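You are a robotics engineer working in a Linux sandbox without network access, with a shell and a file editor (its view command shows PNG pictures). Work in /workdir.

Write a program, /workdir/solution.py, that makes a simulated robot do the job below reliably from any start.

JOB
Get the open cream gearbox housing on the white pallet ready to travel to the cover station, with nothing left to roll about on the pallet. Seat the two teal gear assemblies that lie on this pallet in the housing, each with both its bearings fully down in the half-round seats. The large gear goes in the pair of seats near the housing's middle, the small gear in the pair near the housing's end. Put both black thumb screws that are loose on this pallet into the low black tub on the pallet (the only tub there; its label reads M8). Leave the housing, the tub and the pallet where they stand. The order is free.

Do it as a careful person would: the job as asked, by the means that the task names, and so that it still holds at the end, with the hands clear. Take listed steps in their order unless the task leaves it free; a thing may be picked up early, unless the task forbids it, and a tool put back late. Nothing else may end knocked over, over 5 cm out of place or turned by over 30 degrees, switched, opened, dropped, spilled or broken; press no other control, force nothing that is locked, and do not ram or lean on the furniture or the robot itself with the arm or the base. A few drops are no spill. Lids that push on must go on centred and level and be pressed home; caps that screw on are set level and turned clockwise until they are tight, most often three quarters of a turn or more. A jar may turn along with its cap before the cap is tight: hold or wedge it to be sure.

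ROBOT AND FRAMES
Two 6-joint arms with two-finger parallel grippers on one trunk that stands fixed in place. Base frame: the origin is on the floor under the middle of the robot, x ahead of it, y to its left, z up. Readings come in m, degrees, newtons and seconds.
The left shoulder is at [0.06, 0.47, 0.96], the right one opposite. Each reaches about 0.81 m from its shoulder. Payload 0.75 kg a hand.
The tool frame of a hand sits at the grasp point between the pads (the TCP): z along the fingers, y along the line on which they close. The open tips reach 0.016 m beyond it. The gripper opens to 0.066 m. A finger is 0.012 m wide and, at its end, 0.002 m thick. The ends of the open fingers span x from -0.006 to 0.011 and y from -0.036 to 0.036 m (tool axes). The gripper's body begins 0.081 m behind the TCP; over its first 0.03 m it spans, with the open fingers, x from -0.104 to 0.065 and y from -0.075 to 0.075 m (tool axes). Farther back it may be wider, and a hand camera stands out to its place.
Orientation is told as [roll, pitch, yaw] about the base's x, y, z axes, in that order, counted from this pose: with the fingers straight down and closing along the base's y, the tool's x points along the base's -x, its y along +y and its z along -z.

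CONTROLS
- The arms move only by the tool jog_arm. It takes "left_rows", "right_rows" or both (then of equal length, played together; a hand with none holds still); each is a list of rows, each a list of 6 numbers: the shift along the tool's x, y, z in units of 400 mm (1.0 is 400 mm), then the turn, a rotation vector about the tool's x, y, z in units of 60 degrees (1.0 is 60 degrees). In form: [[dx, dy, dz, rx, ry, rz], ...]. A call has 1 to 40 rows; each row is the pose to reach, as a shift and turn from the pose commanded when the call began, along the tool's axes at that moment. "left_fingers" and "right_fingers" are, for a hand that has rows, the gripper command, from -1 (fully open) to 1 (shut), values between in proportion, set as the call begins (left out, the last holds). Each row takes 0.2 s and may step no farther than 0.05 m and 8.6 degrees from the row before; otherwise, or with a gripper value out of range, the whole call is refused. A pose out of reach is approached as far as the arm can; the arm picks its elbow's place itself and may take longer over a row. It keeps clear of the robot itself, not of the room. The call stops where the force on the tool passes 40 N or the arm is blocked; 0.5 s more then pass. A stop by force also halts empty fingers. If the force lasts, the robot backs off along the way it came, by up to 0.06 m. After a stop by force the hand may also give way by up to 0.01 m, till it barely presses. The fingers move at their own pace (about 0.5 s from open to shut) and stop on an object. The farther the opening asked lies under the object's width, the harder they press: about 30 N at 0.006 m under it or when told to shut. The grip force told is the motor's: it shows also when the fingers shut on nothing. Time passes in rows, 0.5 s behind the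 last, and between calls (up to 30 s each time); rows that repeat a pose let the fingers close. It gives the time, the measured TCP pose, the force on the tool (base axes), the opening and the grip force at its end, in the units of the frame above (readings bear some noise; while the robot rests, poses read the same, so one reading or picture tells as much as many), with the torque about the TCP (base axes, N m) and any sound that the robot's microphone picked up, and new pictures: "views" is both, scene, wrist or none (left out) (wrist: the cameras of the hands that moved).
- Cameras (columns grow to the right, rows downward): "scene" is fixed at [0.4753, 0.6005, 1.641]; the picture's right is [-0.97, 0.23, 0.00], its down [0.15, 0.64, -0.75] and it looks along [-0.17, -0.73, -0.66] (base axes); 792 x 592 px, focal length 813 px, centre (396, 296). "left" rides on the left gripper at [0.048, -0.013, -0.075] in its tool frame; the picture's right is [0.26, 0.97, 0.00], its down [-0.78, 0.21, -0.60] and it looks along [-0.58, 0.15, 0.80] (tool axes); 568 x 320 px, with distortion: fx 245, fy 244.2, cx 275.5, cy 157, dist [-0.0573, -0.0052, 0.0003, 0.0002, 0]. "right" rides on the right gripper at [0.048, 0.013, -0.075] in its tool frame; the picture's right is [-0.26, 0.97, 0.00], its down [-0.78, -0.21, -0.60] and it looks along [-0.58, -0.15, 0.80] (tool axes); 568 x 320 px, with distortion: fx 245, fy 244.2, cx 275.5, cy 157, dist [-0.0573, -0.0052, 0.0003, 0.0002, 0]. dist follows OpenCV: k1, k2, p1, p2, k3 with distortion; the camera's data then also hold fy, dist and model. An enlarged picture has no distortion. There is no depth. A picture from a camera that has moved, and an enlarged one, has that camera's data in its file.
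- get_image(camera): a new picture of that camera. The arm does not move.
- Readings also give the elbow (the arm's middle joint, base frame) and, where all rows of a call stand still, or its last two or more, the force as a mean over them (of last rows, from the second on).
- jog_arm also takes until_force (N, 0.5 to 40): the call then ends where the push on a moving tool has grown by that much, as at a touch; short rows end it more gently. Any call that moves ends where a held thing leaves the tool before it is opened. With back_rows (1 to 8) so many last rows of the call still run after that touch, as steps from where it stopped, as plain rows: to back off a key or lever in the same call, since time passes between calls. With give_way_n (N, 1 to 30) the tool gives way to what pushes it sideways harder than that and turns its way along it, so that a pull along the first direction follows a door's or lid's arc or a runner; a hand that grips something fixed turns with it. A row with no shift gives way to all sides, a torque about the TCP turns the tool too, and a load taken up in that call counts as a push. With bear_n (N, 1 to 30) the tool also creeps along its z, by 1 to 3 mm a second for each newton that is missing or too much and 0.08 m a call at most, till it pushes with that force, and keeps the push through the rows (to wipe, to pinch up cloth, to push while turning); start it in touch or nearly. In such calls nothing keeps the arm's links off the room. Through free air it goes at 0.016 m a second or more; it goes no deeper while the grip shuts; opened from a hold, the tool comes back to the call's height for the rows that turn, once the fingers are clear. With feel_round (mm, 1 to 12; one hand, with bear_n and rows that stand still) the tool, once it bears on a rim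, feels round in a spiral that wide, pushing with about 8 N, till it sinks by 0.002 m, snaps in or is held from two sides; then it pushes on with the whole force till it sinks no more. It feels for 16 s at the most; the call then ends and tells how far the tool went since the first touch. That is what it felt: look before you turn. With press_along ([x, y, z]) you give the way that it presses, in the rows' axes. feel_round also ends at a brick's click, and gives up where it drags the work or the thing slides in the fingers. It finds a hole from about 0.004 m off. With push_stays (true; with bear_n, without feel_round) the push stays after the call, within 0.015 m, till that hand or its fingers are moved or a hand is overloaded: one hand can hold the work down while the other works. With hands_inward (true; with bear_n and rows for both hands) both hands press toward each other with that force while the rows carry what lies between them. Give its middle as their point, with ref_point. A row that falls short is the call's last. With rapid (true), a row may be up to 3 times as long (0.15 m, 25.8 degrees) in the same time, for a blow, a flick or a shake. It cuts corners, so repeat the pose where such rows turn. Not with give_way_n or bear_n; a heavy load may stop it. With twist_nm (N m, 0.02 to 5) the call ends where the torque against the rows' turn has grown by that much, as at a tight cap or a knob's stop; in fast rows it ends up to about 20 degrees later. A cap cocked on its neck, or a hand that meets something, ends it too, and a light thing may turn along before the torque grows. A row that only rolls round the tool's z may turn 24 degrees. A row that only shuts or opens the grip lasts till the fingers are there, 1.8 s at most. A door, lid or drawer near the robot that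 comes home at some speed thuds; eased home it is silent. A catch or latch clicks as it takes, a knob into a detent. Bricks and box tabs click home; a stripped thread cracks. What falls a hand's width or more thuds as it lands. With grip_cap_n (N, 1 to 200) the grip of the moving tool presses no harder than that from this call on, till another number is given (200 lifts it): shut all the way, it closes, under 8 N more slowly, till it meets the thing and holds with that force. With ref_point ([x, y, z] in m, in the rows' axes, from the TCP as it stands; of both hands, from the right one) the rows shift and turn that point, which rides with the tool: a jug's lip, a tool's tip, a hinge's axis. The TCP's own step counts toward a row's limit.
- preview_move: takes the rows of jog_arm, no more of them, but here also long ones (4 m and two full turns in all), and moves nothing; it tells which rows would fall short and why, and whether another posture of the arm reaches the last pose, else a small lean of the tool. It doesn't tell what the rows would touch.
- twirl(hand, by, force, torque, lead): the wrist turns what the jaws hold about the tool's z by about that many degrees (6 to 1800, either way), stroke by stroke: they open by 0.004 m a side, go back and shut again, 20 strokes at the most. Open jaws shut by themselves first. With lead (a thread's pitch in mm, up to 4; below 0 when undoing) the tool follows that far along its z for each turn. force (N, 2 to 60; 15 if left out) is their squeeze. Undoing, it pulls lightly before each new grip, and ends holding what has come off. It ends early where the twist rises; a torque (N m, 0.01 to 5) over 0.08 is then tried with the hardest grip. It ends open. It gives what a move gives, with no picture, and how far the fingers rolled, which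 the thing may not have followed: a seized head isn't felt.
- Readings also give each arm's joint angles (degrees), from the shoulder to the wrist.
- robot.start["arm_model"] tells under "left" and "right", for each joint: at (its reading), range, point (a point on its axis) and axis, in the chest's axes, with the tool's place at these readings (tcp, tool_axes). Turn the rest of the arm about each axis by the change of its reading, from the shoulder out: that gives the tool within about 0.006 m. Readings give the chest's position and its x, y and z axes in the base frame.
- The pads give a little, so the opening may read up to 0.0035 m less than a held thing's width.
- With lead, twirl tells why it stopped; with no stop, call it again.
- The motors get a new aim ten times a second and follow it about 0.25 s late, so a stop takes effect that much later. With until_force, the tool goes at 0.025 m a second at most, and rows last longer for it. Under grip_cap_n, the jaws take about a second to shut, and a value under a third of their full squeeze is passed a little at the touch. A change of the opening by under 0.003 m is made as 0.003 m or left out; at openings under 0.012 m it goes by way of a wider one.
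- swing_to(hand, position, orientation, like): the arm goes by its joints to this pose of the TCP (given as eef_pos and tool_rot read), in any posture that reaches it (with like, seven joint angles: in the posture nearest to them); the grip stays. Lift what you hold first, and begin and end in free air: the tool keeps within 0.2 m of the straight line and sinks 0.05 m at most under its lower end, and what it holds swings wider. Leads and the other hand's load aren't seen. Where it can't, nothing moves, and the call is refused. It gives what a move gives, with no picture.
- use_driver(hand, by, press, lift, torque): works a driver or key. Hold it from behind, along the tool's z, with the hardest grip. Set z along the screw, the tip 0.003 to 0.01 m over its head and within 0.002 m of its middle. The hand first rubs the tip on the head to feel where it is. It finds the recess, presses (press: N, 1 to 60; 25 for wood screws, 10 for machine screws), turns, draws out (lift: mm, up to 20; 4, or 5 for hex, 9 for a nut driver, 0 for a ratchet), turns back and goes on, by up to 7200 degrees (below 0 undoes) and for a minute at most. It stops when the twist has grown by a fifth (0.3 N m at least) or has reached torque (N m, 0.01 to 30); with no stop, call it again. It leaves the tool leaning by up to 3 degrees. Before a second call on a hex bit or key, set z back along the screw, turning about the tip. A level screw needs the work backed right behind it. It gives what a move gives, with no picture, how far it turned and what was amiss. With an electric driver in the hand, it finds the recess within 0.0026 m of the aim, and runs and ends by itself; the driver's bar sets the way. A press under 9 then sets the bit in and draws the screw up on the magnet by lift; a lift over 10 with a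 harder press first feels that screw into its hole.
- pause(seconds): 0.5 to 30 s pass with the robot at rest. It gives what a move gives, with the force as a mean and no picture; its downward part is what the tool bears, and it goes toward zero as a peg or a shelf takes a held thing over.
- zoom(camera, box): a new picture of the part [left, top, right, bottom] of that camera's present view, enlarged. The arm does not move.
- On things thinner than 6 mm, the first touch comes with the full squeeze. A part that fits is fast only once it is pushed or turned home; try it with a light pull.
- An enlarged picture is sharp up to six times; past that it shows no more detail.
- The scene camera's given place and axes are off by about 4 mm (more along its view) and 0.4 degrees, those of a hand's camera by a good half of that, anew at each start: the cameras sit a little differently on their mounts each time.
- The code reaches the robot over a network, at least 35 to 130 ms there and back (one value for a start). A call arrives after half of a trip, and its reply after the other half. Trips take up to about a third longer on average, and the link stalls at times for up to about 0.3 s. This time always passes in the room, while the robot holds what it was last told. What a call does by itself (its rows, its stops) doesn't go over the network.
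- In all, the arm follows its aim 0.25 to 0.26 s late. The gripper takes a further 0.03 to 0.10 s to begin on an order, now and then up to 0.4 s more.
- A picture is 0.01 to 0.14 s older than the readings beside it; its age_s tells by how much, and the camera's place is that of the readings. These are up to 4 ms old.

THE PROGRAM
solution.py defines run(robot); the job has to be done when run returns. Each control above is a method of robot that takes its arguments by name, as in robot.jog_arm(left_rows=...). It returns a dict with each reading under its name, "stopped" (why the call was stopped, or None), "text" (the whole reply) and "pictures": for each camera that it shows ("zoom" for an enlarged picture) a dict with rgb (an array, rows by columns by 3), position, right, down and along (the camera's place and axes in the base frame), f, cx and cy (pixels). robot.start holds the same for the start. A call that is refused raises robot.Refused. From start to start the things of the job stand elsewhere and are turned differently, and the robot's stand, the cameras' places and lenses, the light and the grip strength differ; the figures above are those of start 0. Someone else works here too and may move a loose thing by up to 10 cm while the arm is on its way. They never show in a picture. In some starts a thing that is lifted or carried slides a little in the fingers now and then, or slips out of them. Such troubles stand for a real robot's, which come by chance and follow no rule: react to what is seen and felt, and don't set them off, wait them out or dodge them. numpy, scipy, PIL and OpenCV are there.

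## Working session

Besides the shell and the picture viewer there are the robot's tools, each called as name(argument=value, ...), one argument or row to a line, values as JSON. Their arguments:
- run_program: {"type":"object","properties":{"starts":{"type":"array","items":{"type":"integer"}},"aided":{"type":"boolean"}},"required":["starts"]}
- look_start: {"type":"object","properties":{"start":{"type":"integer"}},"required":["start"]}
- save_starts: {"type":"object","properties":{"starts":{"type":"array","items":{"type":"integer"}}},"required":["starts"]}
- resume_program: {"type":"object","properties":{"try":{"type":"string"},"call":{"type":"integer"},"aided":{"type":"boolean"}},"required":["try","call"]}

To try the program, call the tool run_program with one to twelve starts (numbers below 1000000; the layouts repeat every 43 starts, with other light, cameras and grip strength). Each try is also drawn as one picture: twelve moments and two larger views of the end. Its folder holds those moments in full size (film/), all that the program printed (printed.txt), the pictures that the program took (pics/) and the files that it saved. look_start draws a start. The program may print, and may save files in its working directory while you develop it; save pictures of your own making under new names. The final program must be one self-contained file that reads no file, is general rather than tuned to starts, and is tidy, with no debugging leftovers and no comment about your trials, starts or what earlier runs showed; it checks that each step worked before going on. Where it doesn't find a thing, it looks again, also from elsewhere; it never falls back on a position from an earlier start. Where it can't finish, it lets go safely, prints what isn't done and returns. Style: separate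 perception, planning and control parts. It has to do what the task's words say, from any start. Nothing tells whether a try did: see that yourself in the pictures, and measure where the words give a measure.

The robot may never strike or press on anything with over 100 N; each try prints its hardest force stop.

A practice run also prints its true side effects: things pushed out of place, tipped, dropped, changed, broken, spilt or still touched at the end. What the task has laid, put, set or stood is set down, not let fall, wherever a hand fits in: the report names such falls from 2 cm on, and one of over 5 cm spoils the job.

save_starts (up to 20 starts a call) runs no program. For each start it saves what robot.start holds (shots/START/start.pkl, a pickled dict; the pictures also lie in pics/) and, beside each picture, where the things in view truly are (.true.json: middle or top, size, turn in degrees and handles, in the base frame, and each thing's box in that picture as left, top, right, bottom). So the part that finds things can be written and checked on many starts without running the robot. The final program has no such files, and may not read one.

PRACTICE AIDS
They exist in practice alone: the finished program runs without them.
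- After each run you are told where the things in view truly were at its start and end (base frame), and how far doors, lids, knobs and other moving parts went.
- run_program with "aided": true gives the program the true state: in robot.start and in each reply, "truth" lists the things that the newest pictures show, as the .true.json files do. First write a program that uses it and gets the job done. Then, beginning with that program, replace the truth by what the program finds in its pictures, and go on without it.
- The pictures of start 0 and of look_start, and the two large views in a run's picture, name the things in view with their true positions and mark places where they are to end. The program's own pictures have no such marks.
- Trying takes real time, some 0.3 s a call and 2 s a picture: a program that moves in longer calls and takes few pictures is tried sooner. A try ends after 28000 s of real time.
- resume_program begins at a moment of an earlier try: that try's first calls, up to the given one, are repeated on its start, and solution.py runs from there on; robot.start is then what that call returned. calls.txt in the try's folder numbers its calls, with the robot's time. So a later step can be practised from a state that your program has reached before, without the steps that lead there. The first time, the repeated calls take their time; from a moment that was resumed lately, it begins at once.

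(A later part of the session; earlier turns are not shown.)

run_program(
  starts=[4,14,2],
  aided=true,
)

```text
start 4: the program ran to its end; ended at 260 s after 133 calls; force stops 0; side effects: none; picture: runs/015_start4/film.png
truly, at the start (base frame, m): small gear assembly middle [0.423, 0.128, 0.944], turned 180.0 degrees; near housing's input seat top [0.395, -0.093, 0.974], turned 180.0 degrees; large gear assembly middle [0.573, 0.103, 0.966], turned 180.0 degrees; near housing's output seat top [0.395, -0.027, 0.974], turned 180.0 degrees; thumb screw middle [0.301, 0.019, 0.937], turned 160.0 degrees; parts tub middle [0.56, -0.101, 0.946], turned -4.0 degrees; thumb screw middle [0.292, -0.119, 0.937], turned -91.0 degrees; gearbox housing middle [0.395, -0.04, 0.959], turned 180.0 degrees; input shaft middle [0.427, 0.128, 0.944], turned to -0.0 degrees (shut 0.0, open 360.0); track roller middle [0.31, 0.154, 0.88], turned to 0.0 degrees (shut 0.0, open 360.0); track roller middle [0.31, -0.164, 0.88], turned to 0.0 degrees (shut 0.0, open 360.0); track roller middle [0.31, 0.2, 0.88], turned to 0.0 degrees (shut 0.0, open 360.0); track roller middle [0.31, -0.21, 0.88], turned to 0.0 degrees (shut 0.0, open 360.0); track roller middle [0.31, 0.245, 0.88], turned to 0.0 degrees (shut 0.0, open 360.0); track roller middle [0.31, -0.255, 0.88], turned to 0.0 degrees (shut 0.0, open 360.0); workpiece pallet middle [0.473, -0.007, 0.907], turned 180.0 degrees
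truly, at the end (base frame, m): small gear assembly middle [0.395, -0.094, 0.998], turned -180.0 degrees; near housing's input seat top [0.394, -0.094, 0.974], turned -180.0 degrees; large gear assembly middle [0.395, -0.028, 0.998], turned -180.0 degrees; thumb screw middle [0.564, -0.084, 0.941], turned -143.0 degrees; parts tub middle [0.56, -0.102, 0.946], turned -4.0 degrees; thumb screw middle [0.543, -0.099, 0.933], turned -14.0 degrees; gearbox cover middle [0.414, -0.718, 1.029], turned -180.0 degrees; track roller middle [0.31, -0.574, 0.88], turned to -0.0 degrees (shut 0.0, open 360.0); track roller middle [0.31, -0.528, 0.88], turned to 0.0 degrees (shut 0.0, open 360.0); track roller middle [0.31, -0.483, 0.88], turned to 0.0 degrees (shut 0.0, open 360.0); gearbox housing middle [0.414, -0.718, 0.959], turned 180.0 degrees; track roller middle [0.31, -0.437, 0.88], turned to 0.0 degrees (shut 0.0, open 360.0); track roller middle [0.31, -0.392, 0.88], turned to 0.0 degrees (shut 0.0, open 360.0); track roller middle [0.31, -0.346, 0.88], turned to 0.0 degrees (shut 0.0, open 360.0); workpiece pallet middle [0.473, -0.728, 0.907], turned 180.0 degrees; track roller middle [0.31, -0.301, 0.88], turned to 0.0 degrees (shut 0.0, open 360.0)
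truly, parts that move: input shaft turns from 0 (shut) to 360 (open) degrees: -0 at the start, -1.3 to 57.2 on the way, 57.2 at the end; track roller turns from 0 (shut) to 360 (open) degrees: 0 at the start, -4.7 to 0.1 on the way, -2.9 at the end; track roller turns from 0 (shut) to 360 (open) degrees: 0 at the start, 0 to 0 on the way, 0 at the end; track roller turns from 0 (shut) to 360 (open) degrees: 0 at the start, 0 to 0 on the way, 0 at the end; track roller turns from 0 (shut) to 360 (open) degrees: 0 at the start, 0 to 0 on the way, 0 at the end; track roller turns from 0 (shut) to 360 (open) degrees: 0 at the start, 0 to 0 on the way, 0 at the end; track roller turns from 0 (shut) to 360 (open) degrees: 0 at the start, 0 to 0 on the way, 0 at the end; track roller turns from 0 (shut) to 360 (open) degrees: 0 at the start, 0 to 0 on the way, 0 at the end
Both gears are seated, and both screws are in the tub.

start 14: the program ran to its end; ended at 337 s after 155 calls; force stops 0; side effects: none; picture: runs/015_start14/film.png
truly, at the start (base frame, m): small gear assembly middle [0.423, 0.128, 0.944], turned 180.0 degrees; near housing's input seat top [0.395, -0.093, 0.974], turned 180.0 degrees; large gear assembly middle [0.573, 0.103, 0.966], turned 180.0 degrees; near housing's output seat top [0.395, -0.027, 0.974], turned 180.0 degrees; thumb screw middle [0.316, 0.119, 0.937], turned -128.0 degrees; parts tub middle [0.563, -0.063, 0.946], turned 170.0 degrees; thumb screw middle [0.302, -0.156, 0.937], turned -160.0 degrees; gearbox housing middle [0.395, -0.04, 0.959], turned 180.0 degrees; input shaft middle [0.427, 0.128, 0.944], turned to -0.0 degrees (shut 0.0, open 360.0); track roller middle [0.31, 0.154, 0.88],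 turned to 0.0 degrees (shut 0.0, open 360.0); track roller middle [0.31, 0.2, 0.88], turned to 0.0 degrees (shut 0.0, open 360.0); track roller middle [0.31, -0.21, 0.88], turned to 0.0 degrees (shut 0.0, open 360.0); track roller middle [0.31, 0.245, 0.88], turned to 0.0 degrees (shut 0.0, open 360.0); workpiece pallet middle [0.473, -0.007, 0.907], turned 180.0 degrees; track roller middle [0.31, -0.255, 0.88], turned to 0.0 degrees (shut 0.0, open 360.0); output shaft middle [0.572, 0.103, 0.966], turned to 0.0 degrees (shut 0.0, open 360.0)
truly, at the end (base frame, m): small gear assembly middle [0.395, -0.098, 0.998], turned -180.0 degrees; large gear assembly middle [0.394, -0.033, 0.998], turned -180.0 degrees; thumb screw middle [0.516, -0.04, 0.931], turned -4.0 degrees; parts tub middle [0.563, -0.073, 0.946], turned 170.0 degrees; thumb screw middle [0.572, -0.046, 0.931], turned -137.0 degrees; gearbox cover middle [0.414, -0.718, 1.029], turned -180.0 degrees; track roller middle [0.31, -0.574, 0.88], turned to -0.0 degrees (shut 0.0, open 360.0); track roller middle [0.31, -0.528, 0.88], turned to 0.0 degrees (shut 0.0, open 360.0); track roller middle [0.31, -0.483, 0.88], turned to 0.0 degrees (shut 0.0, open 360.0); gearbox housing middle [0.414, -0.718, 0.959], turned 180.0 degrees; track roller middle [0.31, -0.437, 0.88], turned to 0.0 degrees (shut 0.0, open 360.0); track roller middle [0.31, -0.392, 0.88], turned to 0.0 degrees (shut 0.0, open 360.0); track roller middle [0.31, -0.346, 0.88], turned to 0.0 degrees (shut 0.0, open 360.0); workpiece pallet middle [0.473, -0.728, 0.907], turned 180.0 degrees; track roller middle [0.31, -0.301, 0.88], turned to 0.0 degrees (shut 0.0, open 360.0); track roller middle [0.31, -0.255, 0.88], turned to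 0.0 degrees (shut 0.0, open 360.0)
truly, parts that move: input shaft turns from 0 (shut) to 360 (open) degrees: -0 at the start, -1.3 to 53.8 on the way, 53.8 at the end; track roller turns from 0 (shut) to 360 (open) degrees: 0 at the start, -38.5 to 0 on the way, -38.2 at the end; track roller turns from 0 (shut) to 360 (open) degrees: 0 at the start, 0 to 0 on the way, 0 at the end; track roller turns from 0 (shut) to 360 (open) degrees: 0 at the start, 0 to 0 on the way, 0 at the end; track roller turns from 0 (shut) to 360 (open) degrees: 0 at the start, 0 to 0 on the way, 0 at the end; track roller turns from 0 (shut) to 360 (open) degrees: 0 at the start, 0 to 0 on the way, 0 at the end; output shaft turns from 0 (shut) to 360 (open) degrees: 0 at the start, -0.7 to 33.7 on the way, 33.6 at the end; track roller turns from 0 (shut) to 360 (open) degrees: 0 at the start, 0 to 0 on the way, 0 at the end
Setback: the thumb screw is not where it was.
Both gears are seated, and both screws are in the tub.

start 2: the program ran to its end; ended at 1848 s after 833 calls; force stops 119, the hardest at 40 N; side effects: thumb screw was let fall 3 cm into its place; picture: runs/015_start2/film.png
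truly, at the start (base frame, m): small gear assembly middle [0.523, 0.127, 0.944], turned 180.0 degrees; near housing's input seat top [0.495, -0.093, 0.974], turned 180.0 degrees; large gear assembly middle [0.673, 0.102, 0.966], turned 180.0 degrees; near housing's output seat top [0.495, -0.027, 0.974], turned 180.0 degrees; thumb screw middle [0.427, 0.107, 0.937], turned 134.0 degrees; parts tub middle [0.677, -0.064, 0.946], turned 100.0 degrees; thumb screw middle [0.392, -0.149, 0.937], turned 13.0 degrees; track roller middle [0.41, -0.165, 0.88], turned to 0.0 degrees (shut 0.0, open 360.0); gearbox housing middle [0.495, -0.041, 0.959], turned 180.0 degrees; track roller middle [0.41, -0.21, 0.88], turned to 0.0 degrees (shut 0.0, open 360.0); track roller middle [0.41, -0.256, 0.88], turned to 0.0 degrees (shut 0.0, open 360.0); track roller middle [0.41, -0.301, 0.88], turned to 0.0 degrees (shut 0.0, open 360.0); track roller middle [0.41, -0.347, 0.88], turned to 0.0 degrees (shut 0.0, open 360.0); track roller middle [0.41, -0.392, 0.88], turned to 0.0 degrees (shut 0.0, open 360.0); workpiece pallet middle [0.573, -0.008, 0.907], turned 180.0 degrees; track roller middle [0.41, 0.154, 0.88], turned to 0.0 degrees (shut 0.0, open 360.0)
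truly, at the end (base frame, m): small gear assembly middle [0.492, -0.092, 0.998], turned -180.0 degrees; near housing's input seat top [0.494, -0.092, 0.974], turned -180.0 degrees; large gear assembly middle [0.495, -0.026, 0.998], turned 0.0 degrees; near housing's output seat top [0.494, -0.026, 0.974], turned -180.0 degrees; thumb screw middle [0.691, -0.07, 0.941], turned 129.0 degrees; parts tub middle [0.677, -0.065, 0.946], turned 99.0 degrees; thumb screw middle [0.721, -0.102, 0.933], turned 169.0 degrees; track roller middle [0.41, -0.574, 0.88], turned to -0.0 degrees (shut 0.0, open 360.0); track roller middle [0.41, -0.529, 0.88], turned to 0.0 degrees (shut 0.0, open 360.0); track roller middle [0.41, -0.483, 0.88], turned to 0.0 degrees (shut 0.0, open 360.0); gearbox cover middle [0.514, -0.719, 1.029], turned 180.0 degrees; track roller middle [0.41, -0.438, 0.88], turned to 0.0 degrees (shut 0.0, open 360.0); gearbox housing middle [0.514, -0.719, 0.959], turned 180.0 degrees; track roller middle [0.41, -0.392, 0.88], turned to 0.0 degrees (shut 0.0, open 360.0); track roller middle [0.41, -0.347, 0.88], turned to 0.0 degrees (shut 0.0, open 360.0); track roller middle [0.41, -0.301, 0.88], turned to 0.0 degrees (shut 0.0, open 360.0)
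truly, parts that move: track roller turns from 0 (shut) to 360 (open) degrees: 0 at the start, 0 to 0 on the way, 0 at the end; track roller turns from 0 (shut) to 360 (open) degrees: 0 at the start, 0 to 0 on the way, 0 at the end; track roller turns from 0 (shut) to 360 (open) degrees: 0 at the start, 0 to 0 on the way, 0 at the end; track roller turns from 0 (shut) to 360 (open) degrees: 0 at the start, 0 to 0 on the way, 0 at the end; track roller turns from 0 (shut) to 360 (open) degrees: 0 at the start, 0 to 0 on the way, 0 at the end; track roller turns from 0 (shut) to 360 (open) degrees: 0 at the start, 0 to 0 on the way, 0 at the end; track roller turns from 0 (shut) to 360 (open) degrees: 0 at the start, -2.7 to 7.3 on the way, 5 at the end; track roller turns from 0 (shut) to 360 (open) degrees: -0 at the start, -0 to -0 on the way, -0 at the end
Setback: the fingers did not shut squarely on the large gear.
Setback: the left hand was stopped on its way.
Setback: there is no room to set the large gear down.
Setback: the left hand was stopped on its way.
Setback: the fingers did not shut squarely on the large gear.
Setback: the left hand was stopped on its way.
Setback: the left hand was stopped on its way.
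Setback: the left hand was stopped on its way.
Setback: the left hand was stopped on its way.
Setback: the left hand was stopped on its way.
Setback: the left hand was stopped on its way.
Setback: the left hand was stopped on its way.
Setback: the left hand was stopped on its way.
Setback: the left hand was stopped on its way.
Both gears are seated, and both screws are in the tub.
```

```bash
cd /workdir && grep -n "==\|!!\|^end" runs/015_start2/log.txt | head -60; awk '/== take large/{c++} c==1' runs/015_start2/log.txt | head -40 | cut -c1-200
```

```text
41:== take small gear left t94
55:== put small gear left t111
59:== set_down small gear left t114
106:== take small gear right t222
120:== put small gear right t244
124:== set_down small gear right t248
174:== take large gear left t363
185:!! Setback: the fingers did not shut squarely on the large gear.
204:== take thumb screw right t438
219:== put thumb screw right t462
242:== take thumb screw right t516
255:== put thumb screw right t534
299:== take large gear left t657
331:!! Setback: the left hand was stopped on its way.
332:== put_back large gear left t694
333:== set_down large gear left t694
334:!! Setback: there is no room to set the large gear down.
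352:== take large gear left t728
366:== put large gear left t748
384:!! Setback: the left hand was stopped on its way.
385:== put_back large gear left t758
386:== set_down large gear left t758
454:== take large gear left t837
468:!! Setback: the fingers did not shut squarely on the large gear.
502:== take large gear left t958
530:!! Setback: the left hand was stopped on its way.
531:== put_back large gear left t986
532:== set_down large gear left t986
593:== take large gear left t1136
624:!! Setback: the left hand was stopped on its way.
625:== put_back large gear left t1167
626:== set_down large gear left t1167
644:!! Setback: the left hand was stopped on its way.
676:== take large gear left t1278
703:!! Setback: the left hand was stopped on its way.
704:== put_back large gear left t1306
705:== set_down large gear left t1306
723:!! Setback: the left hand was stopped on its way.
756:== take large gear left t1420
779:== put large gear left t1446
797:!! Setback: the left hand was stopped on its way.
798:== put_back large gear left t1456
799:== set_down large gear left t1456
836:!! Setback: the left hand was stopped on its way.
873:== take large gear left t1577
889:== put large gear left t1601
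907:!! Setback: the left hand was stopped on its way.
908:== put_back large gear left t1612
909:== set_down large gear left t1612
944:!! Setback: the left hand was stopped on its way.
980:== take large gear left t1741
995:== put large gear left t1764
1013:== set_down large gear left t1778
1064:!! Both gears are seated, and both screws are in the tub.
1065:end t1848 calls 601 cpu 356
== take large gear left t363
  mv 33 miss [ 1.5 -1.1 -1.1] 0.4deg |F| 7 sp49 gap 65.7
look 49 t373 housi 0.95/197 [1.5 0.6 1. ] | large 0.68/221 [-0.4 -1.7  0.4] | small 0.75/88 [-0.6  0.  -0.1]  off [ -7.5 -10.1  -7.8   1.7   0.5  -1.8]  0.4s
  mv  7 miss [-1.1 -1.   1.8] 0.1deg |F|16 sp34 gap 65.7
look 50 t376 housi 0.97/151 [0.4 0.7 0.4] | large 0.68/185 [-0.1 -0.1 -0. ] | small 0.73/60 [-0.7  0.2 -0.1]  off [ -8.2 -10.5  -8.    1.7   0.3  -1.6]  0.4s
  mv  4 miss [-0.7  0.1  0.5] 0.1deg |F|29 sp22 gap 65.7
  mv  1 miss [-0.3 -0.9 -2.2] 0.4deg |F| 8 sp18 gap 65.7
  settled [-0.3 -0.9 -2.2] (2, 2, 2.5)
look 51 t379 housi 0.95/38 [ 0.2  0.  -0.7] | -large 0.29/74 [-0.2 -7.1  1.9]  off [ -8.6 -10.3  -7.9   1.8   0.3  -1.5]  0.3s
  settled [ 0.8 -0.3 -1.9] (2.5, 2.5, 3)
  mv  2 miss [-2.  -0.5 -3.7] 0.6deg |F|16 sp16 gap 66.0
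!! Setback: the fingers did not shut squarely on the large gear.
  mv  6 miss [-0.8 -1.3  3.6] 0.4deg |F|32 sp18 gap 66.0
  mv 33 miss [ 0.2 -2.4 -3. ] 1.1deg |F| 5 sp188 gap 66.0
find tub  False 0.64/65 0.61/62 0.59/60  2.3s
find large gear  True 0.70/232 0.61/203 0.25/66 [670.   52.1 966. ] 1.5s
scene 52 t393 housi 0.95/440 [-0.3  0.1  0.1] | thumb 0.90/75 [ 0.   0.1 -0.1] | thumb 0.75/65 [ 0.2 -0.2 -0. ] | small 0.71/193 [ 0.1 -0.  -0.1] missing ['tub']
look 53 t393   off [-3.5  0.4 -0.   1.   1.9  0.5]  0.0s
look 54 t393   off [-6.5  0.7  0.1 -0.1  2.2 -2.4]  0.0s
  mv 23 miss [-2.1  2.  -0.5] 1.1deg |F|27 sp42 gap 65.7
look 55 t406 housi 0.97/296 [ 0.1 -0.1  0. ] | thumb 0.86/75 [0.1 0.4 0.4] | -thumb 0.66/38 [-0.2  0.3 -0. ] | small 0.76/87 [-0.1  0.  -0.2]  off [-2.7 -5.   0.1 -2.2  0.4 -2.3]  0.4s
find tub  False 0.94/15 0.00/0 0.00/0  1.9s
  mv 23 miss [ 2.5 -1.6 -2.1] 1.3deg |F|12 sp185 gap 65.7
  mv 24 miss [ 0.3 -0.9  0.1] 0.2deg |F|23 sp43 gap 66.0
look 56 t423 housi 0.96/255 [-0.6 -0.2  0.4] | thumb 0.88/59 [-0.1 -0.6 -0.4] | small 0.81/43 [ 0.1 -0.2  0.6] | large 0.72/149 [ 0.3 -0.3 -0.1]  off [-0.4 -1.  -1.3  2.1 -0.7  0.5]  0.5s
find tub  False 0.73/27 0.65/26 0.54/20  1.8s
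  mv 24 miss [-1.3 -2.3  1.5] 1.1deg |F|13 sp187 gap 66.0
  mv 21 miss [-1.2  3.8 -1.1] 0.4deg |F|28 sp43 gap 65.7
look 57 t438 housi 0.97/37 [-0.7  0.2  0.7]  off [-2.8 -4.4 -0.4 -2.1  0.9 -2.3]  0.1s
find tub  True 0.86/55 0.76/54 0.90/35 [675.2 -66.6 919.9] 1.8s
== take thumb screw right t438
  mv 36 miss [-4.8  3.5 -1.9] 1.2deg |F| 8 sp64 gap 45.9
look 58 t452 housi 1.00/25 [-0.  -0.7  0.9] | thumb 0.96/70 [ 0.5  1.  -1.7]  off [ 0.9 -5.   0.1 -0.5 -0.2 -2.1]  0.2s
  mv  7 miss [-3.7  2.4 -2.7] 0.9deg |F|26 sp50 gap 45.9
look 59 t454 thumb 1.00/59 [ 0.1  0.1 -0.4]  off [ 0.4 -4.9  0.3 -0.5 -0.2 -2.1]  0.1s
  mv  4 miss [-2.7  2.  -1.7] 1.3deg |F|27 sp39 gap 45.9
  mv  1 miss [-1.3  1.2  0.7] 0.4deg |F|29 sp37 gap 45.9
  settled [-1.3  1.2  0.7] (2, 2, 2.5)
look 60 t457 thumb 1.00/54 [-0.4 -0.5  0.1]  off [ 0.3 -4.8  0.1 -0.6 -0.1 -2.1]  0.1s
  mv  1 miss [ 1.  -0.3  0.8] 0.4deg |F|11 sp36 gap 45.9
```

```bash
cd /workdir && wc -l src/*.py && cat src/f_job.py
```

```text
  118 src/a_geometry.py
  382 src/b_shapes.py
  521 src/c_perception.py
  355 src/d_planning.py
  194 src/e_control.py
  290 src/f_job.py
 1860 total


# ======================================================================================
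# The job
# ======================================================================================

SAG = 0.25 * DEG  # about what the weight of a gear may bend a joint by


class Job:
    """Takes stock of the pallet, moves one thing, and so on until nothing is left to do."""
    MOST_STEPS = 14
    MOST_VANTAGES = 6

    def __init__(self, robot):
        self.robot, self.world = robot, World()
        self.hands = [Hand(robot, name) for name in ("left", "right")]
        self.last_look = {hand: hand.reported for hand in self.hands}
        self.scene_offset = Offset()
        for offset in [self.scene_offset] + [hand.arm.offset for hand in self.hands]:
            self.world.belief.add(offset, offset.PRIOR)
        self.upset = False  # whether a setback may have left something fallen over

    # ---- Looking

    def look(self, hand, sag=0.0):
        """Look through the hand's camera; returns the things seen, with the hand's load if it shows."""
        view, seen = hand.view(), []
        self.world.belief.loosen([hand.arm.offset], HandOffset.drift(remoteness(self.last_look[hand], hand.reported), sag))
        self.last_look[hand] = hand.reported
        pose = fit_held(view, hand.held, hand.tool, Bulk(hand.gap).screens(hand.tool)) if hand.load else None
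        if pose is not None:
            hand.load.pose = inverse(hand.tool) @ pose
            seen.append(hand.load)
        return seen + self.world.observe(view, hand.screens)

    def scene_view(self):
        """A picture from the scene camera, enlarged on the pallet once its place is known."""
        view = View.of(self.robot.get_image(camera="scene")["pictures"]["scene"])
        if self.world.pallet:
            corners = np.stack(grid((-0.2, 0.2), (-0.185, 0.185), (0.0, 0.07)), axis=1)
            pixels = np.clip(view.project(apply(self.world.pallet.pose, corners)), 0, view.size)
            box = [int(edge) for edge in (*pixels.min(axis=0), *pixels.max(axis=0))]
            view = View.of(self.robot.zoom(camera="scene", box=box)["pictures"]["zoom"])
        return view.mount(self.scene_offset, view.pose, np.eye(4))

    def take_stock(self):
        """Find everything anew with the scene camera, and what that does not show with the hands' cameras."""
        world = self.world
        self.park()
        if world.pallet is None:
            world.locate(self.scene_view(), [])
        world.stir()
        world.doubted = {body for body in world.things if body.shape is not SCREW}
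        view = self.scene_view()
        if world.one(HOUSING) in world.observe(view, []):
            world.find_pallet(view, [])
        world.survey(view, [], self.upset)
        if world.screws_in_tub and not world.find(view, [], SCREW):
            world.find(view, [], SCREW, fallen=True)
        if world.missing():
            self.look_around(view)

    def look_around(self, scene):
        """Look from the places that show most of what has not been seen yet, until nothing is missing."""
        world = self.world
        ground = world.pallet or world.one(HOUSING) or Body(PALLET, pose_of(world.WORKSPACE))
        middle = ground.position * (1, 1, 0) + PALLET_TOP * Z
        spots = middle + PALLET.spots(25 * MM, 8 * MM) + 20 * MM * Z
        weights = np.where(in_sight(scene, spots, world.things), 0.25, 1.0)
        for hand in self.hands:
            self.look(hand)
        for attempt in range(self.MOST_VANTAGES):
            (tool, _), hand = max(((plan_vantage(hand.arm, hand.lens, middle, spots, weights, world.things), hand) for hand in self.hands),
                                  key=lambda option: option[0][1])
            self.park(but=hand)
            self.travel(hand, tool, FULL_GAP)
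            self.look(hand)
            world.survey(hand.last_view, hand.screens, self.upset or attempt > 2)
            if not world.missing():
                return
            weights *= np.where(in_sight(hand.last_view, spots, hand.screens + world.things), 0.25, 1.0)

    def inspect(self, hand, near, bodies):
        """Look at the bodies from above a pose, and if need be from a second place; True if all were seen."""
        tools = plan_viewpoints(hand.arm, hand.lens, hand.bulk, near, bodies, self.world.things)
        for tool in tools[:1] + [tool for tool in tools if remoteness(tool, tools[0]) > 45 * MM][:1]:
            self.travel(hand, tool)
            if set(bodies) <= set(self.look(hand)):
                return True
        return False

    # ---- Moving

    def travel(self, hand, goal, opening=None):
        """An empty hand keeps above where things may have been moved to; a load is carried low."""
        far = norm(hand.miss(goal)) > 70 * MM
        lowest = PALLET_TOP + 0.13 if hand.load is None and norm(hand.miss(goal)[:2]) > 0.15 else 0.0
        points = Bulk(opening or hand.gap, hand.load).points
        corners = plan_route(hand.arm, hand.tool, hand.arm.within_reach(goal), points, self.world.things, lowest)
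        hand.go(corners, 22 * MM if far else 9 * MM, opening)

    def park(self, but=None):
        """Draw the hands back, out of each other's way and out of the scene camera's."""
        for hand in self.hands:
            goal = hand.arm.posed(hand.arm.shoulder + [0.16, np.sign(hand.arm.shoulder[1]) * 0.12, 0.17])
            if hand is not but and norm(hand.miss(goal)) > 30 * MM:
                self.travel(hand, goal)

    # ---- Taking and putting

    def take(self, hand, body):
        def plan(present):
            grip = plan_grip(hand.arm, body, self.world.others(body), present)
            if grip is None:
                raise Setback(f"there is no room to take the {body.shape.name}")
            return grip

        def sight():
            self.world.belief.loosen([body], spread_of((1.5, 1.5, 0), (0, 0, 1)))
            if body not in self.look(hand):
                self.world.remove(body)
                self.world.mirages += [body.position] * (body.shape is SCREW)
                self.world.survey(hand.last_view, hand.screens, fallen=True)
                raise Setback(f"the {body.shape.name} is not where it was")

        grip = plan(None)
        for back in (75 * MM, 35 * MM):
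            self.travel(hand, backed(grip.tool, back), grip.opening)
            sight()
            grip = plan(hand.tool)
        if norm(hand.miss(backed(grip.tool, 35 * MM))) > 14 * MM:
            self.travel(hand, backed(grip.tool, 35 * MM), grip.opening)
        hand.go([backed(grip.tool, 7 * MM)], opening=grip.opening)
        hand.settle(grip.tool, (2, 2, 2.5), 3)
        relative = inverse(body.pose) @ grip.tool
        self.world.belief.loosen([body], spread_of((1.5, 1.5, 0), (0, 0, 1)))
        self.look(hand)
        hand.settle(body.pose @ relative, (2.5, 2.5, 3), 2)
        hand.set_fingers(0)
        self.world.remove(body)
        if not -4.5 * MM < hand.gap - body.shape.grip_width < 1.5 * MM:
            self.let_go(hand, grip.opening)
            raise Setback(f"the fingers did not shut squarely on the {body.shape.name}")
        hand.load = Body(body.shape, inverse(hand.tool) @ body.pose @ relative @ grip.hold)
        self.look(hand)
        hand.rise(28 * MM)
        self.look(hand, SAG * (body.shape in GEARS))

    def let_go(self, hand, opening):
        hand.load = None
        hand.set_fingers(opening)
        hand.rise(14 * MM)

    def plan_rest(self, hand, place, present=None):
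        rest = place.plan(hand.arm, hand.load.shape, hand.load.pose, self.world.things, present)
        if rest is None:
            raise Setback(f"there is no room to set the {hand.load.shape.name} down")
        return rest

    def arrived(self, hand, berth, above):
        """Whether the load is seen to be in the berth, or no higher than this above it."""
        self.world.stir()
        seen = self.look(hand)
        return (hand.load in seen or hand.load.shape is SCREW) and berth.holds(hand.held, 7 * MM, above)

    def lower(self, hand, berth, rest):
        """Bring the load down into the berth, checking half way that it has not caught; True if it got there."""
        hand.settle(shifted(rest, 30 * MM * Z), (0.8, 2, 3), 5)
        hand.wriggle(shifted(rest, 10 * MM * Z), 2.5 * MM)
        if not self.arrived(hand, berth, 18 * MM):
            return False
        hand.settle(shifted(rest, berth.pose[:3, 3] - apply(rest, hand.focus)), (2, 2, 2.5), 3)
        return self.arrived(hand, berth, 5 * MM)

    def set_down(self, hand, berth):
        shape, rest = hand.load.shape, self.plan_rest(hand, berth)
        for _ in range(4):
            self.travel(hand, hand.arm.raised(rest.tool, 40 * MM))
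            self.look(hand)
            rest = self.plan_rest(hand, berth, hand.tool)
            if self.lower(hand, berth, rest.tool):
                break
            hand.rise(40 * MM + berth.pose[2, 3] - hand.held.position[2])
            self.look(hand)
            rest = self.plan_rest(hand, berth, hand.tool)
            self.inspect(hand, rest.tool, [berth.anchor])
        else:
            raise Setback(f"the {shape.name} would not go down")
        body = hand.held
        self.world.add(body, spread_of(4, 4))
        self.let_go(hand, rest.opening)
        self.travel(hand, backed(hand.tool, 30 * MM))
        hand.set_fingers(FULL_GAP)
        self.look(hand, SAG * (shape in GEARS))
        self.inspect(hand, rest.tool, [body, berth.anchor])

    def put_in_tub(self, hand, floor):
        rest = self.plan_rest(hand, floor, hand.tool)
        self.travel(hand, hand.arm.raised(rest.tool, 35 * MM))
        self.look(hand)
        rest = self.plan_rest(hand, floor, hand.tool)
        hand.go([hand.arm.raised(rest.tool, 12 * MM)])
        hand.settle(rest.tool, (3, 3, 3), 3)
        if not TUB.contains(apply(inverse(floor.anchor.pose), hand.held.position - 12 * MM * Z)):
            raise Setback("the thumb screw did not get into the tub")
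        self.let_go(hand, rest.opening)
        self.world.screws_in_tub += 1
        self.travel(hand, backed(hand.tool, 40 * MM))

    def put(self, hand, place):
        for _ in range(2):
            if self.inspect(hand, self.plan_rest(hand, place).tool, [place.anchor]):
                (self.set_down if isinstance(place, Berth) else self.put_in_tub)(hand, place)
                return
            self.world.doubted.add(place.anchor)
            self.world.survey(self.scene_view(), [], fallen=False)
            self.world.survey(hand.last_view, hand.screens, fallen=False)
        raise Setback(f"the {place.anchor.shape.name} is not where it was")

    def put_back(self, hand, berth):
        """Set the load down where it came from or, failing that, straight below the hand."""
        try:
            self.set_down(hand, berth)
        except Setback as setback:
            self.note(setback)
        if hand.load:
            try:
                hand.sink()
            finally:
                self.let_go(hand, hand.gap + 14 * MM)

    def carry_out(self, transfer):
        hand = next(hand for hand in self.hands if hand.arm is transfer.arm)
        self.park(but=hand)
        try:
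            self.take(hand, transfer.body)
            self.put(hand, transfer.place)
        except Setback as setback:
            self.note(setback)
            hand.arm.setbacks[transfer.body.shape] += 1
            if hand.load:
                self.put_back(hand, berth_at(transfer.body.pose, self.world.one(HOUSING)))
            else:
                hand.rise(40 * MM)

    def note(self, setback):
        print(f"Setback: {setback}.")
        self.upset = True

    # ---- What is left to do

    def loose_gears(self):
        housing = self.world.one(HOUSING)
        return [gear for shape in GEARS for gear in self.world.all(shape) if not seat_of(housing, shape).holds(gear)]

    def next_transfer(self):
        """Screws come first, while one that falls into the housing can still be fetched out."""
        arms, world = [hand.arm for hand in self.hands], self.world
        housing, tub = world.one(HOUSING), world.one(TUB)
        if not (housing and world.pallet):
            return None
        transfers = [plan_transfer(arms, screw, Floor(tub), screw_stands(world.pallet, housing, world.others(screw)), world.others(screw))
                     for screw in world.all(SCREW) if tub]
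        if not any(transfer.cost < 80 for transfer in transfers):
            transfers += plan_seating(arms, housing, self.loose_gears(), world.things)
        return min((transfer for transfer in transfers if np.isfinite(transfer.cost)), key=lambda transfer: transfer.cost, default=None)

    def undone(self):
        world = self.world
        return ([f"a {shape.name} was not found" for shape in world.missing()]
                + [f"the {gear.shape.name} is not in its seats" for gear in (self.loose_gears() if world.one(HOUSING) else [])]
                + ["a thumb screw is not in the tub" for _ in world.all(SCREW)])

    def work(self):
        for steps_left in range(self.MOST_STEPS, -1, -1):
            try:
                self.take_stock()
                transfer = self.next_transfer() if steps_left else None
                if transfer is None:
                    self.park()
                    break
                self.carry_out(transfer)
            except Setback as setback:
                self.note(setback)
        print("Not done: " + "; ".join(self.undone()) + "." if self.undone() else "Both gears are seated, and both screws are in the tub.")


def run(robot):
    Job(robot).work()
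```

```bash
cd /workdir && cat src/e_control.py
```

```text
# ======================================================================================
# Control
# ======================================================================================

class Setback(Exception):
    """A step did not work out. The job takes stock and goes on from there."""


class Friction:
    """How far beyond its goal each joint must be aimed, turning back or forth; refined while moving."""
    USUAL = np.array([[-0.15, -0.7, -0.6, -0.2, -0.4, -0.2], [0.15, 0.8, 0.4, 0.2, 0.15, 0.2]]) * DEG
    STRETCHED = np.array([[0, -7.0, 0, 0, 0, 0], [0, -1.5, 0, 0, 0, 0]]) * DEG  # more for each metre of the upper arm's span
    LEEWAY = np.array([0.7, 1.6, 1.6, 1.2, 1.2, 1.2]) * DEG
    EASING = np.array([0, 0.25, 0.25, 0, 0, 0]) * DEG  # a heavy joint at rest is eased off the brink of slipping by this much

    def __init__(self, arm):
        self.arm, self.learnt = arm, np.zeros((2, 6))
        self.lead, self.run = np.zeros(6), np.zeros(6)

    def usual(self, pose):
        upper, _, hinge, _ = self.arm.links(pose)
        return self.USUAL + self.STRETCHED * dot(np.cross(upper, -Z), hinge)

    def advance(self, pose, turns):
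        """The lead to give the joints after they are asked to turn by this much more."""
        back, forth = self.usual(pose) + self.learnt
        missing = np.where(turns > 0, forth, back) - self.lead
        most = np.where(missing * turns > 0, 10, 0.3) * np.abs(turns)
        self.lead = self.lead + np.clip(missing, -most, most)
        self.lead += np.clip((back + forth) / 2 - self.lead, -self.EASING, self.EASING) * (np.abs(turns) < 0.015 * DEG)
        self.run = np.where(self.run * turns > 0, self.run, 0) + turns
        return self.lead

    def learn(self, pose, lag):
        """Take note of how far the joints came to rest behind their aim; returns what is believable of it."""
        usual, way, asked = self.usual(pose), np.sign(self.run), np.abs(self.run)
        moved = asked - (lag - self.lead) * way
        dragged, stuck = (moved > 0.25 * DEG) & (asked > 0.4 * DEG), (moved < 0.35 * asked) & (asked > 0.08 * DEG)
        lag = np.clip(lag, usual[0] - self.LEEWAY, usual[1] + self.LEEWAY)
        same_way = np.array([way < 0, way > 0])
        surprise = np.sum((lag - usual - self.learnt) * same_way, axis=0)
        self.learnt += surprise * np.where(same_way, 0.7, 0.3) * dragged + surprise * same_way * (stuck & (surprise * way > 0))
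        self.lead, self.run = lag + 0.1 * DEG * way * stuck, np.zeros(6)
        return lag


class Hand:
    """Moves one arm by its readings, and keeps what its fingers hold."""
    PICTURE_BOX = [50, 0, 510, 259]
    ROWS = 24
    LIGHT_JOINTS = [0, 3, 4, 5]  # these bear little weight, so they follow small moves best

    def __init__(self, robot, name):
        self.robot, self.name = robot, name
        self.arm = Arm(name, robot.start["arm_model"][name], np.array(robot.start["chest position"]))
        self.friction = Friction(self.arm)
        self._read(robot.start)
        upright = pose_of(self.reported[:3, 3], DOWN)
        self.aim = upright if norm(difference(upright, self.reported)) < 1.5 * DEG else self.reported
        self.mount = inverse(self.reported) @ camera_pose(robot.start["pictures"][name])
        self.mount_shifts = []
        self.last_view = None
        self.lens = None  # the camera of that view, its pose being in the tool frame
        self.load = None  # the held body, its pose being in the tool frame

    def _read(self, reply):
        axes = Rotation.from_euler("xyz", reply[self.name + "_tool_rot"], degrees=True).as_matrix() @ DOWN
        self.reported = pose_of(reply[self.name + "_eef_pos"], axes)
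        self.gap = reply[self.name + "_finger_gap"]

    @property
    def tool(self):
        return self.arm.offset.true(self.reported)

    @property
    def held(self):
        return Body(self.load.shape, self.tool @ self.load.pose)

    @property
    def bulk(self):
        return Bulk(self.gap, self.load)

    @property
    def screens(self):
        return self.bulk.screens(self.tool)

    def view(self):
        """A picture from the hand's camera, placed where the fingertips show that camera to sit."""
        view = View.of(self.robot.zoom(camera=self.name, box=self.PICTURE_BOX)["pictures"]["zoom"])
        self.reported = view.pose @ inverse(self.mount)
        if self.load is None and len(self.mount_shifts) < 7:
            fit = fit_near(view, Body(Fingertips(self.gap), self.reported), [], spread_of(3, 0.25), 14)
            if fit.share > 0.75:
                self.mount_shifts.append(apply(inverse(fit.pose), view.eye) - self.mount[:3, 3])
        self.lens = view.at(shifted(self.mount, np.median(self.mount_shifts or [np.zeros(3)], axis=0)))
        self.last_view = view.mount(self.arm.offset, self.reported, self.lens.pose)
        return view

    def _jog(self, aims, opening):
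        """Pass the arm's aim through these poses; False if the arm was stopped."""
        steps = np.reshape([difference(self.aim, aim) for aim in aims], (-1, 2, 3))
        order = {self.name + "_rows": (steps @ self.aim[:3, :3] / [[0.4], [60 * DEG]]).reshape(-1, 6).tolist()}
        if opening is not None:
            order[self.name + "_fingers"] = float(np.clip(1 - 2 * opening / FULL_GAP, -1, 1))
        try:
            reply = self.robot.jog_arm(**order)
        except self.robot.Refused as refusal:
            raise Setback(f"a move was refused ({refusal})") from refusal
        self._read(reply)
        self.aim = aims[-1]
        if reply["stopped"]:
            self.aim, self.friction.lead, self.friction.run = self.reported, np.zeros(6), np.zeros(6)
        if self.load and self.gap < 2 * MM:
            name, self.load = self.load.shape.name, None
            raise Setback(f"the {name} has slipped out of the fingers")
        return not reply["stopped"]

    def set_fingers(self, opening):
        self._jog([self.aim], opening)
        self.friction.lead = self.arm.turns(self.reported, self.aim)

    def _follow(self, poses, opening):
        """Pass through poses that lie close together; False if the arm was stopped."""
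        previous, aims = self.reported, [self.aim]
        for pose in map(self.arm.offset.reported, poses):
            lead = self.friction.advance(pose, self.arm.turns(previous, pose))
            step = difference(aims[-1], self.arm.after(pose, lead))
            count = 1 + int(max(norm(step[:3]) / 0.045, norm(step[3:]) / (7.5 * DEG)))
            aims += [changed(aims[-1], step * (index + 1) / count) for index in range(count)]
            previous = pose
        aims += aims[-1:] * (len(aims) > 4)
        if not all(self._jog(aims[first:first + self.ROWS], opening) for first in range(1, len(aims), self.ROWS)):
            return False
        lag = self.arm.turns(self.reported, self.aim)
        believable = self.friction.learn(self.reported, lag)
        if np.any(believable != lag):
            self.aim = self.arm.after(self.reported, believable)
        return True

    def go(self, corners, step=8 * MM, opening=None):
        """Move along straight lines. Near full stretch friction reads as force, so a stop there is passed over."""
        path = [pose for start, end in zip([self.tool] + corners, corners) for pose in self.arm.glide(start, end, step)]
        for _ in range(8):
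            if self._follow(path, opening):
                return
            if self.arm.spare(self.tool) > 45 * MM:
                break
            ahead = min(1 + np.argmin([remoteness(self.tool, pose) for pose in path]), len(path) - 1)
            path = self.arm.glide(self.tool, path[ahead], step) + path[ahead + 1:]
        raise Setback(f"the {self.name} hand was stopped on its way")

    @property
    def focus(self):
        """The point that matters in the tool frame: the middle of the load, or else between the fingertips."""
        return self.load.position if self.load else TIPS

    def miss(self, goal):
        return apply(goal, self.focus) - apply(self.tool, self.focus)

    def _light_move(self, change, tolerance):
        """The move of the light joints that comes nearest to a shift and turn of the focus, and its miss in tolerances."""
        light = self.arm.jacobian(self.reported)[:, self.LIGHT_JOINTS]
        effect = carry_over(self.tool[:3, :3] @ self.focus) @ light / tolerance[:, None]
        turns = np.linalg.lstsq(effect, change / tolerance, rcond=None)[0]
        return light @ turns, np.abs(change / tolerance - effect @ turns).max()

    def settle(self, goal, tolerance, tries=4):
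        """Correct until the focus is within the tolerance, in mm for each base axis, of its goal."""
        tolerance = np.append(np.array(tolerance) * MM, [1.2 * DEG] * 3)
        for _ in range(tries):
            error = np.append(self.miss(goal), difference(self.tool, goal)[3:])
            if np.all(np.abs(error) < tolerance):
                return
            move, miss = self._light_move(error, tolerance)
            self.go([changed(self.tool, move) if miss < 0.7 else goal])

    def wriggle(self, goal, sway):
        """Go slowly to the goal, swaying along the line between the fingers, so that a load that lands on an edge slides off it."""
        move, _ = self._light_move(np.append(sway * self.tool[:3, 1], np.zeros(3)), np.repeat([MM, DEG], 3))
        path = zip(self.arm.glide(self.tool, goal, MM), itertools.cycle((0.6, 1, 0, -0.6, -1, 0)))
        self._follow([changed(pose, phase * move) for pose, phase in path] + [goal], None)

    def rise(self, height):
        self.settle(self.arm.raised(self.tool, height), (5, 5, 4), 3)

    def sink(self):
        """Go straight down until the load rests on something."""
        while clearance(apply(self.tool, self.bulk.points), []) > MM:
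            level = self.tool[2, 3]
            self.settle(shifted(self.tool, -8 * MM * Z), (5, 5, 4), 2)
            if self.tool[2, 3] > level - 2 * MM:
                return
```

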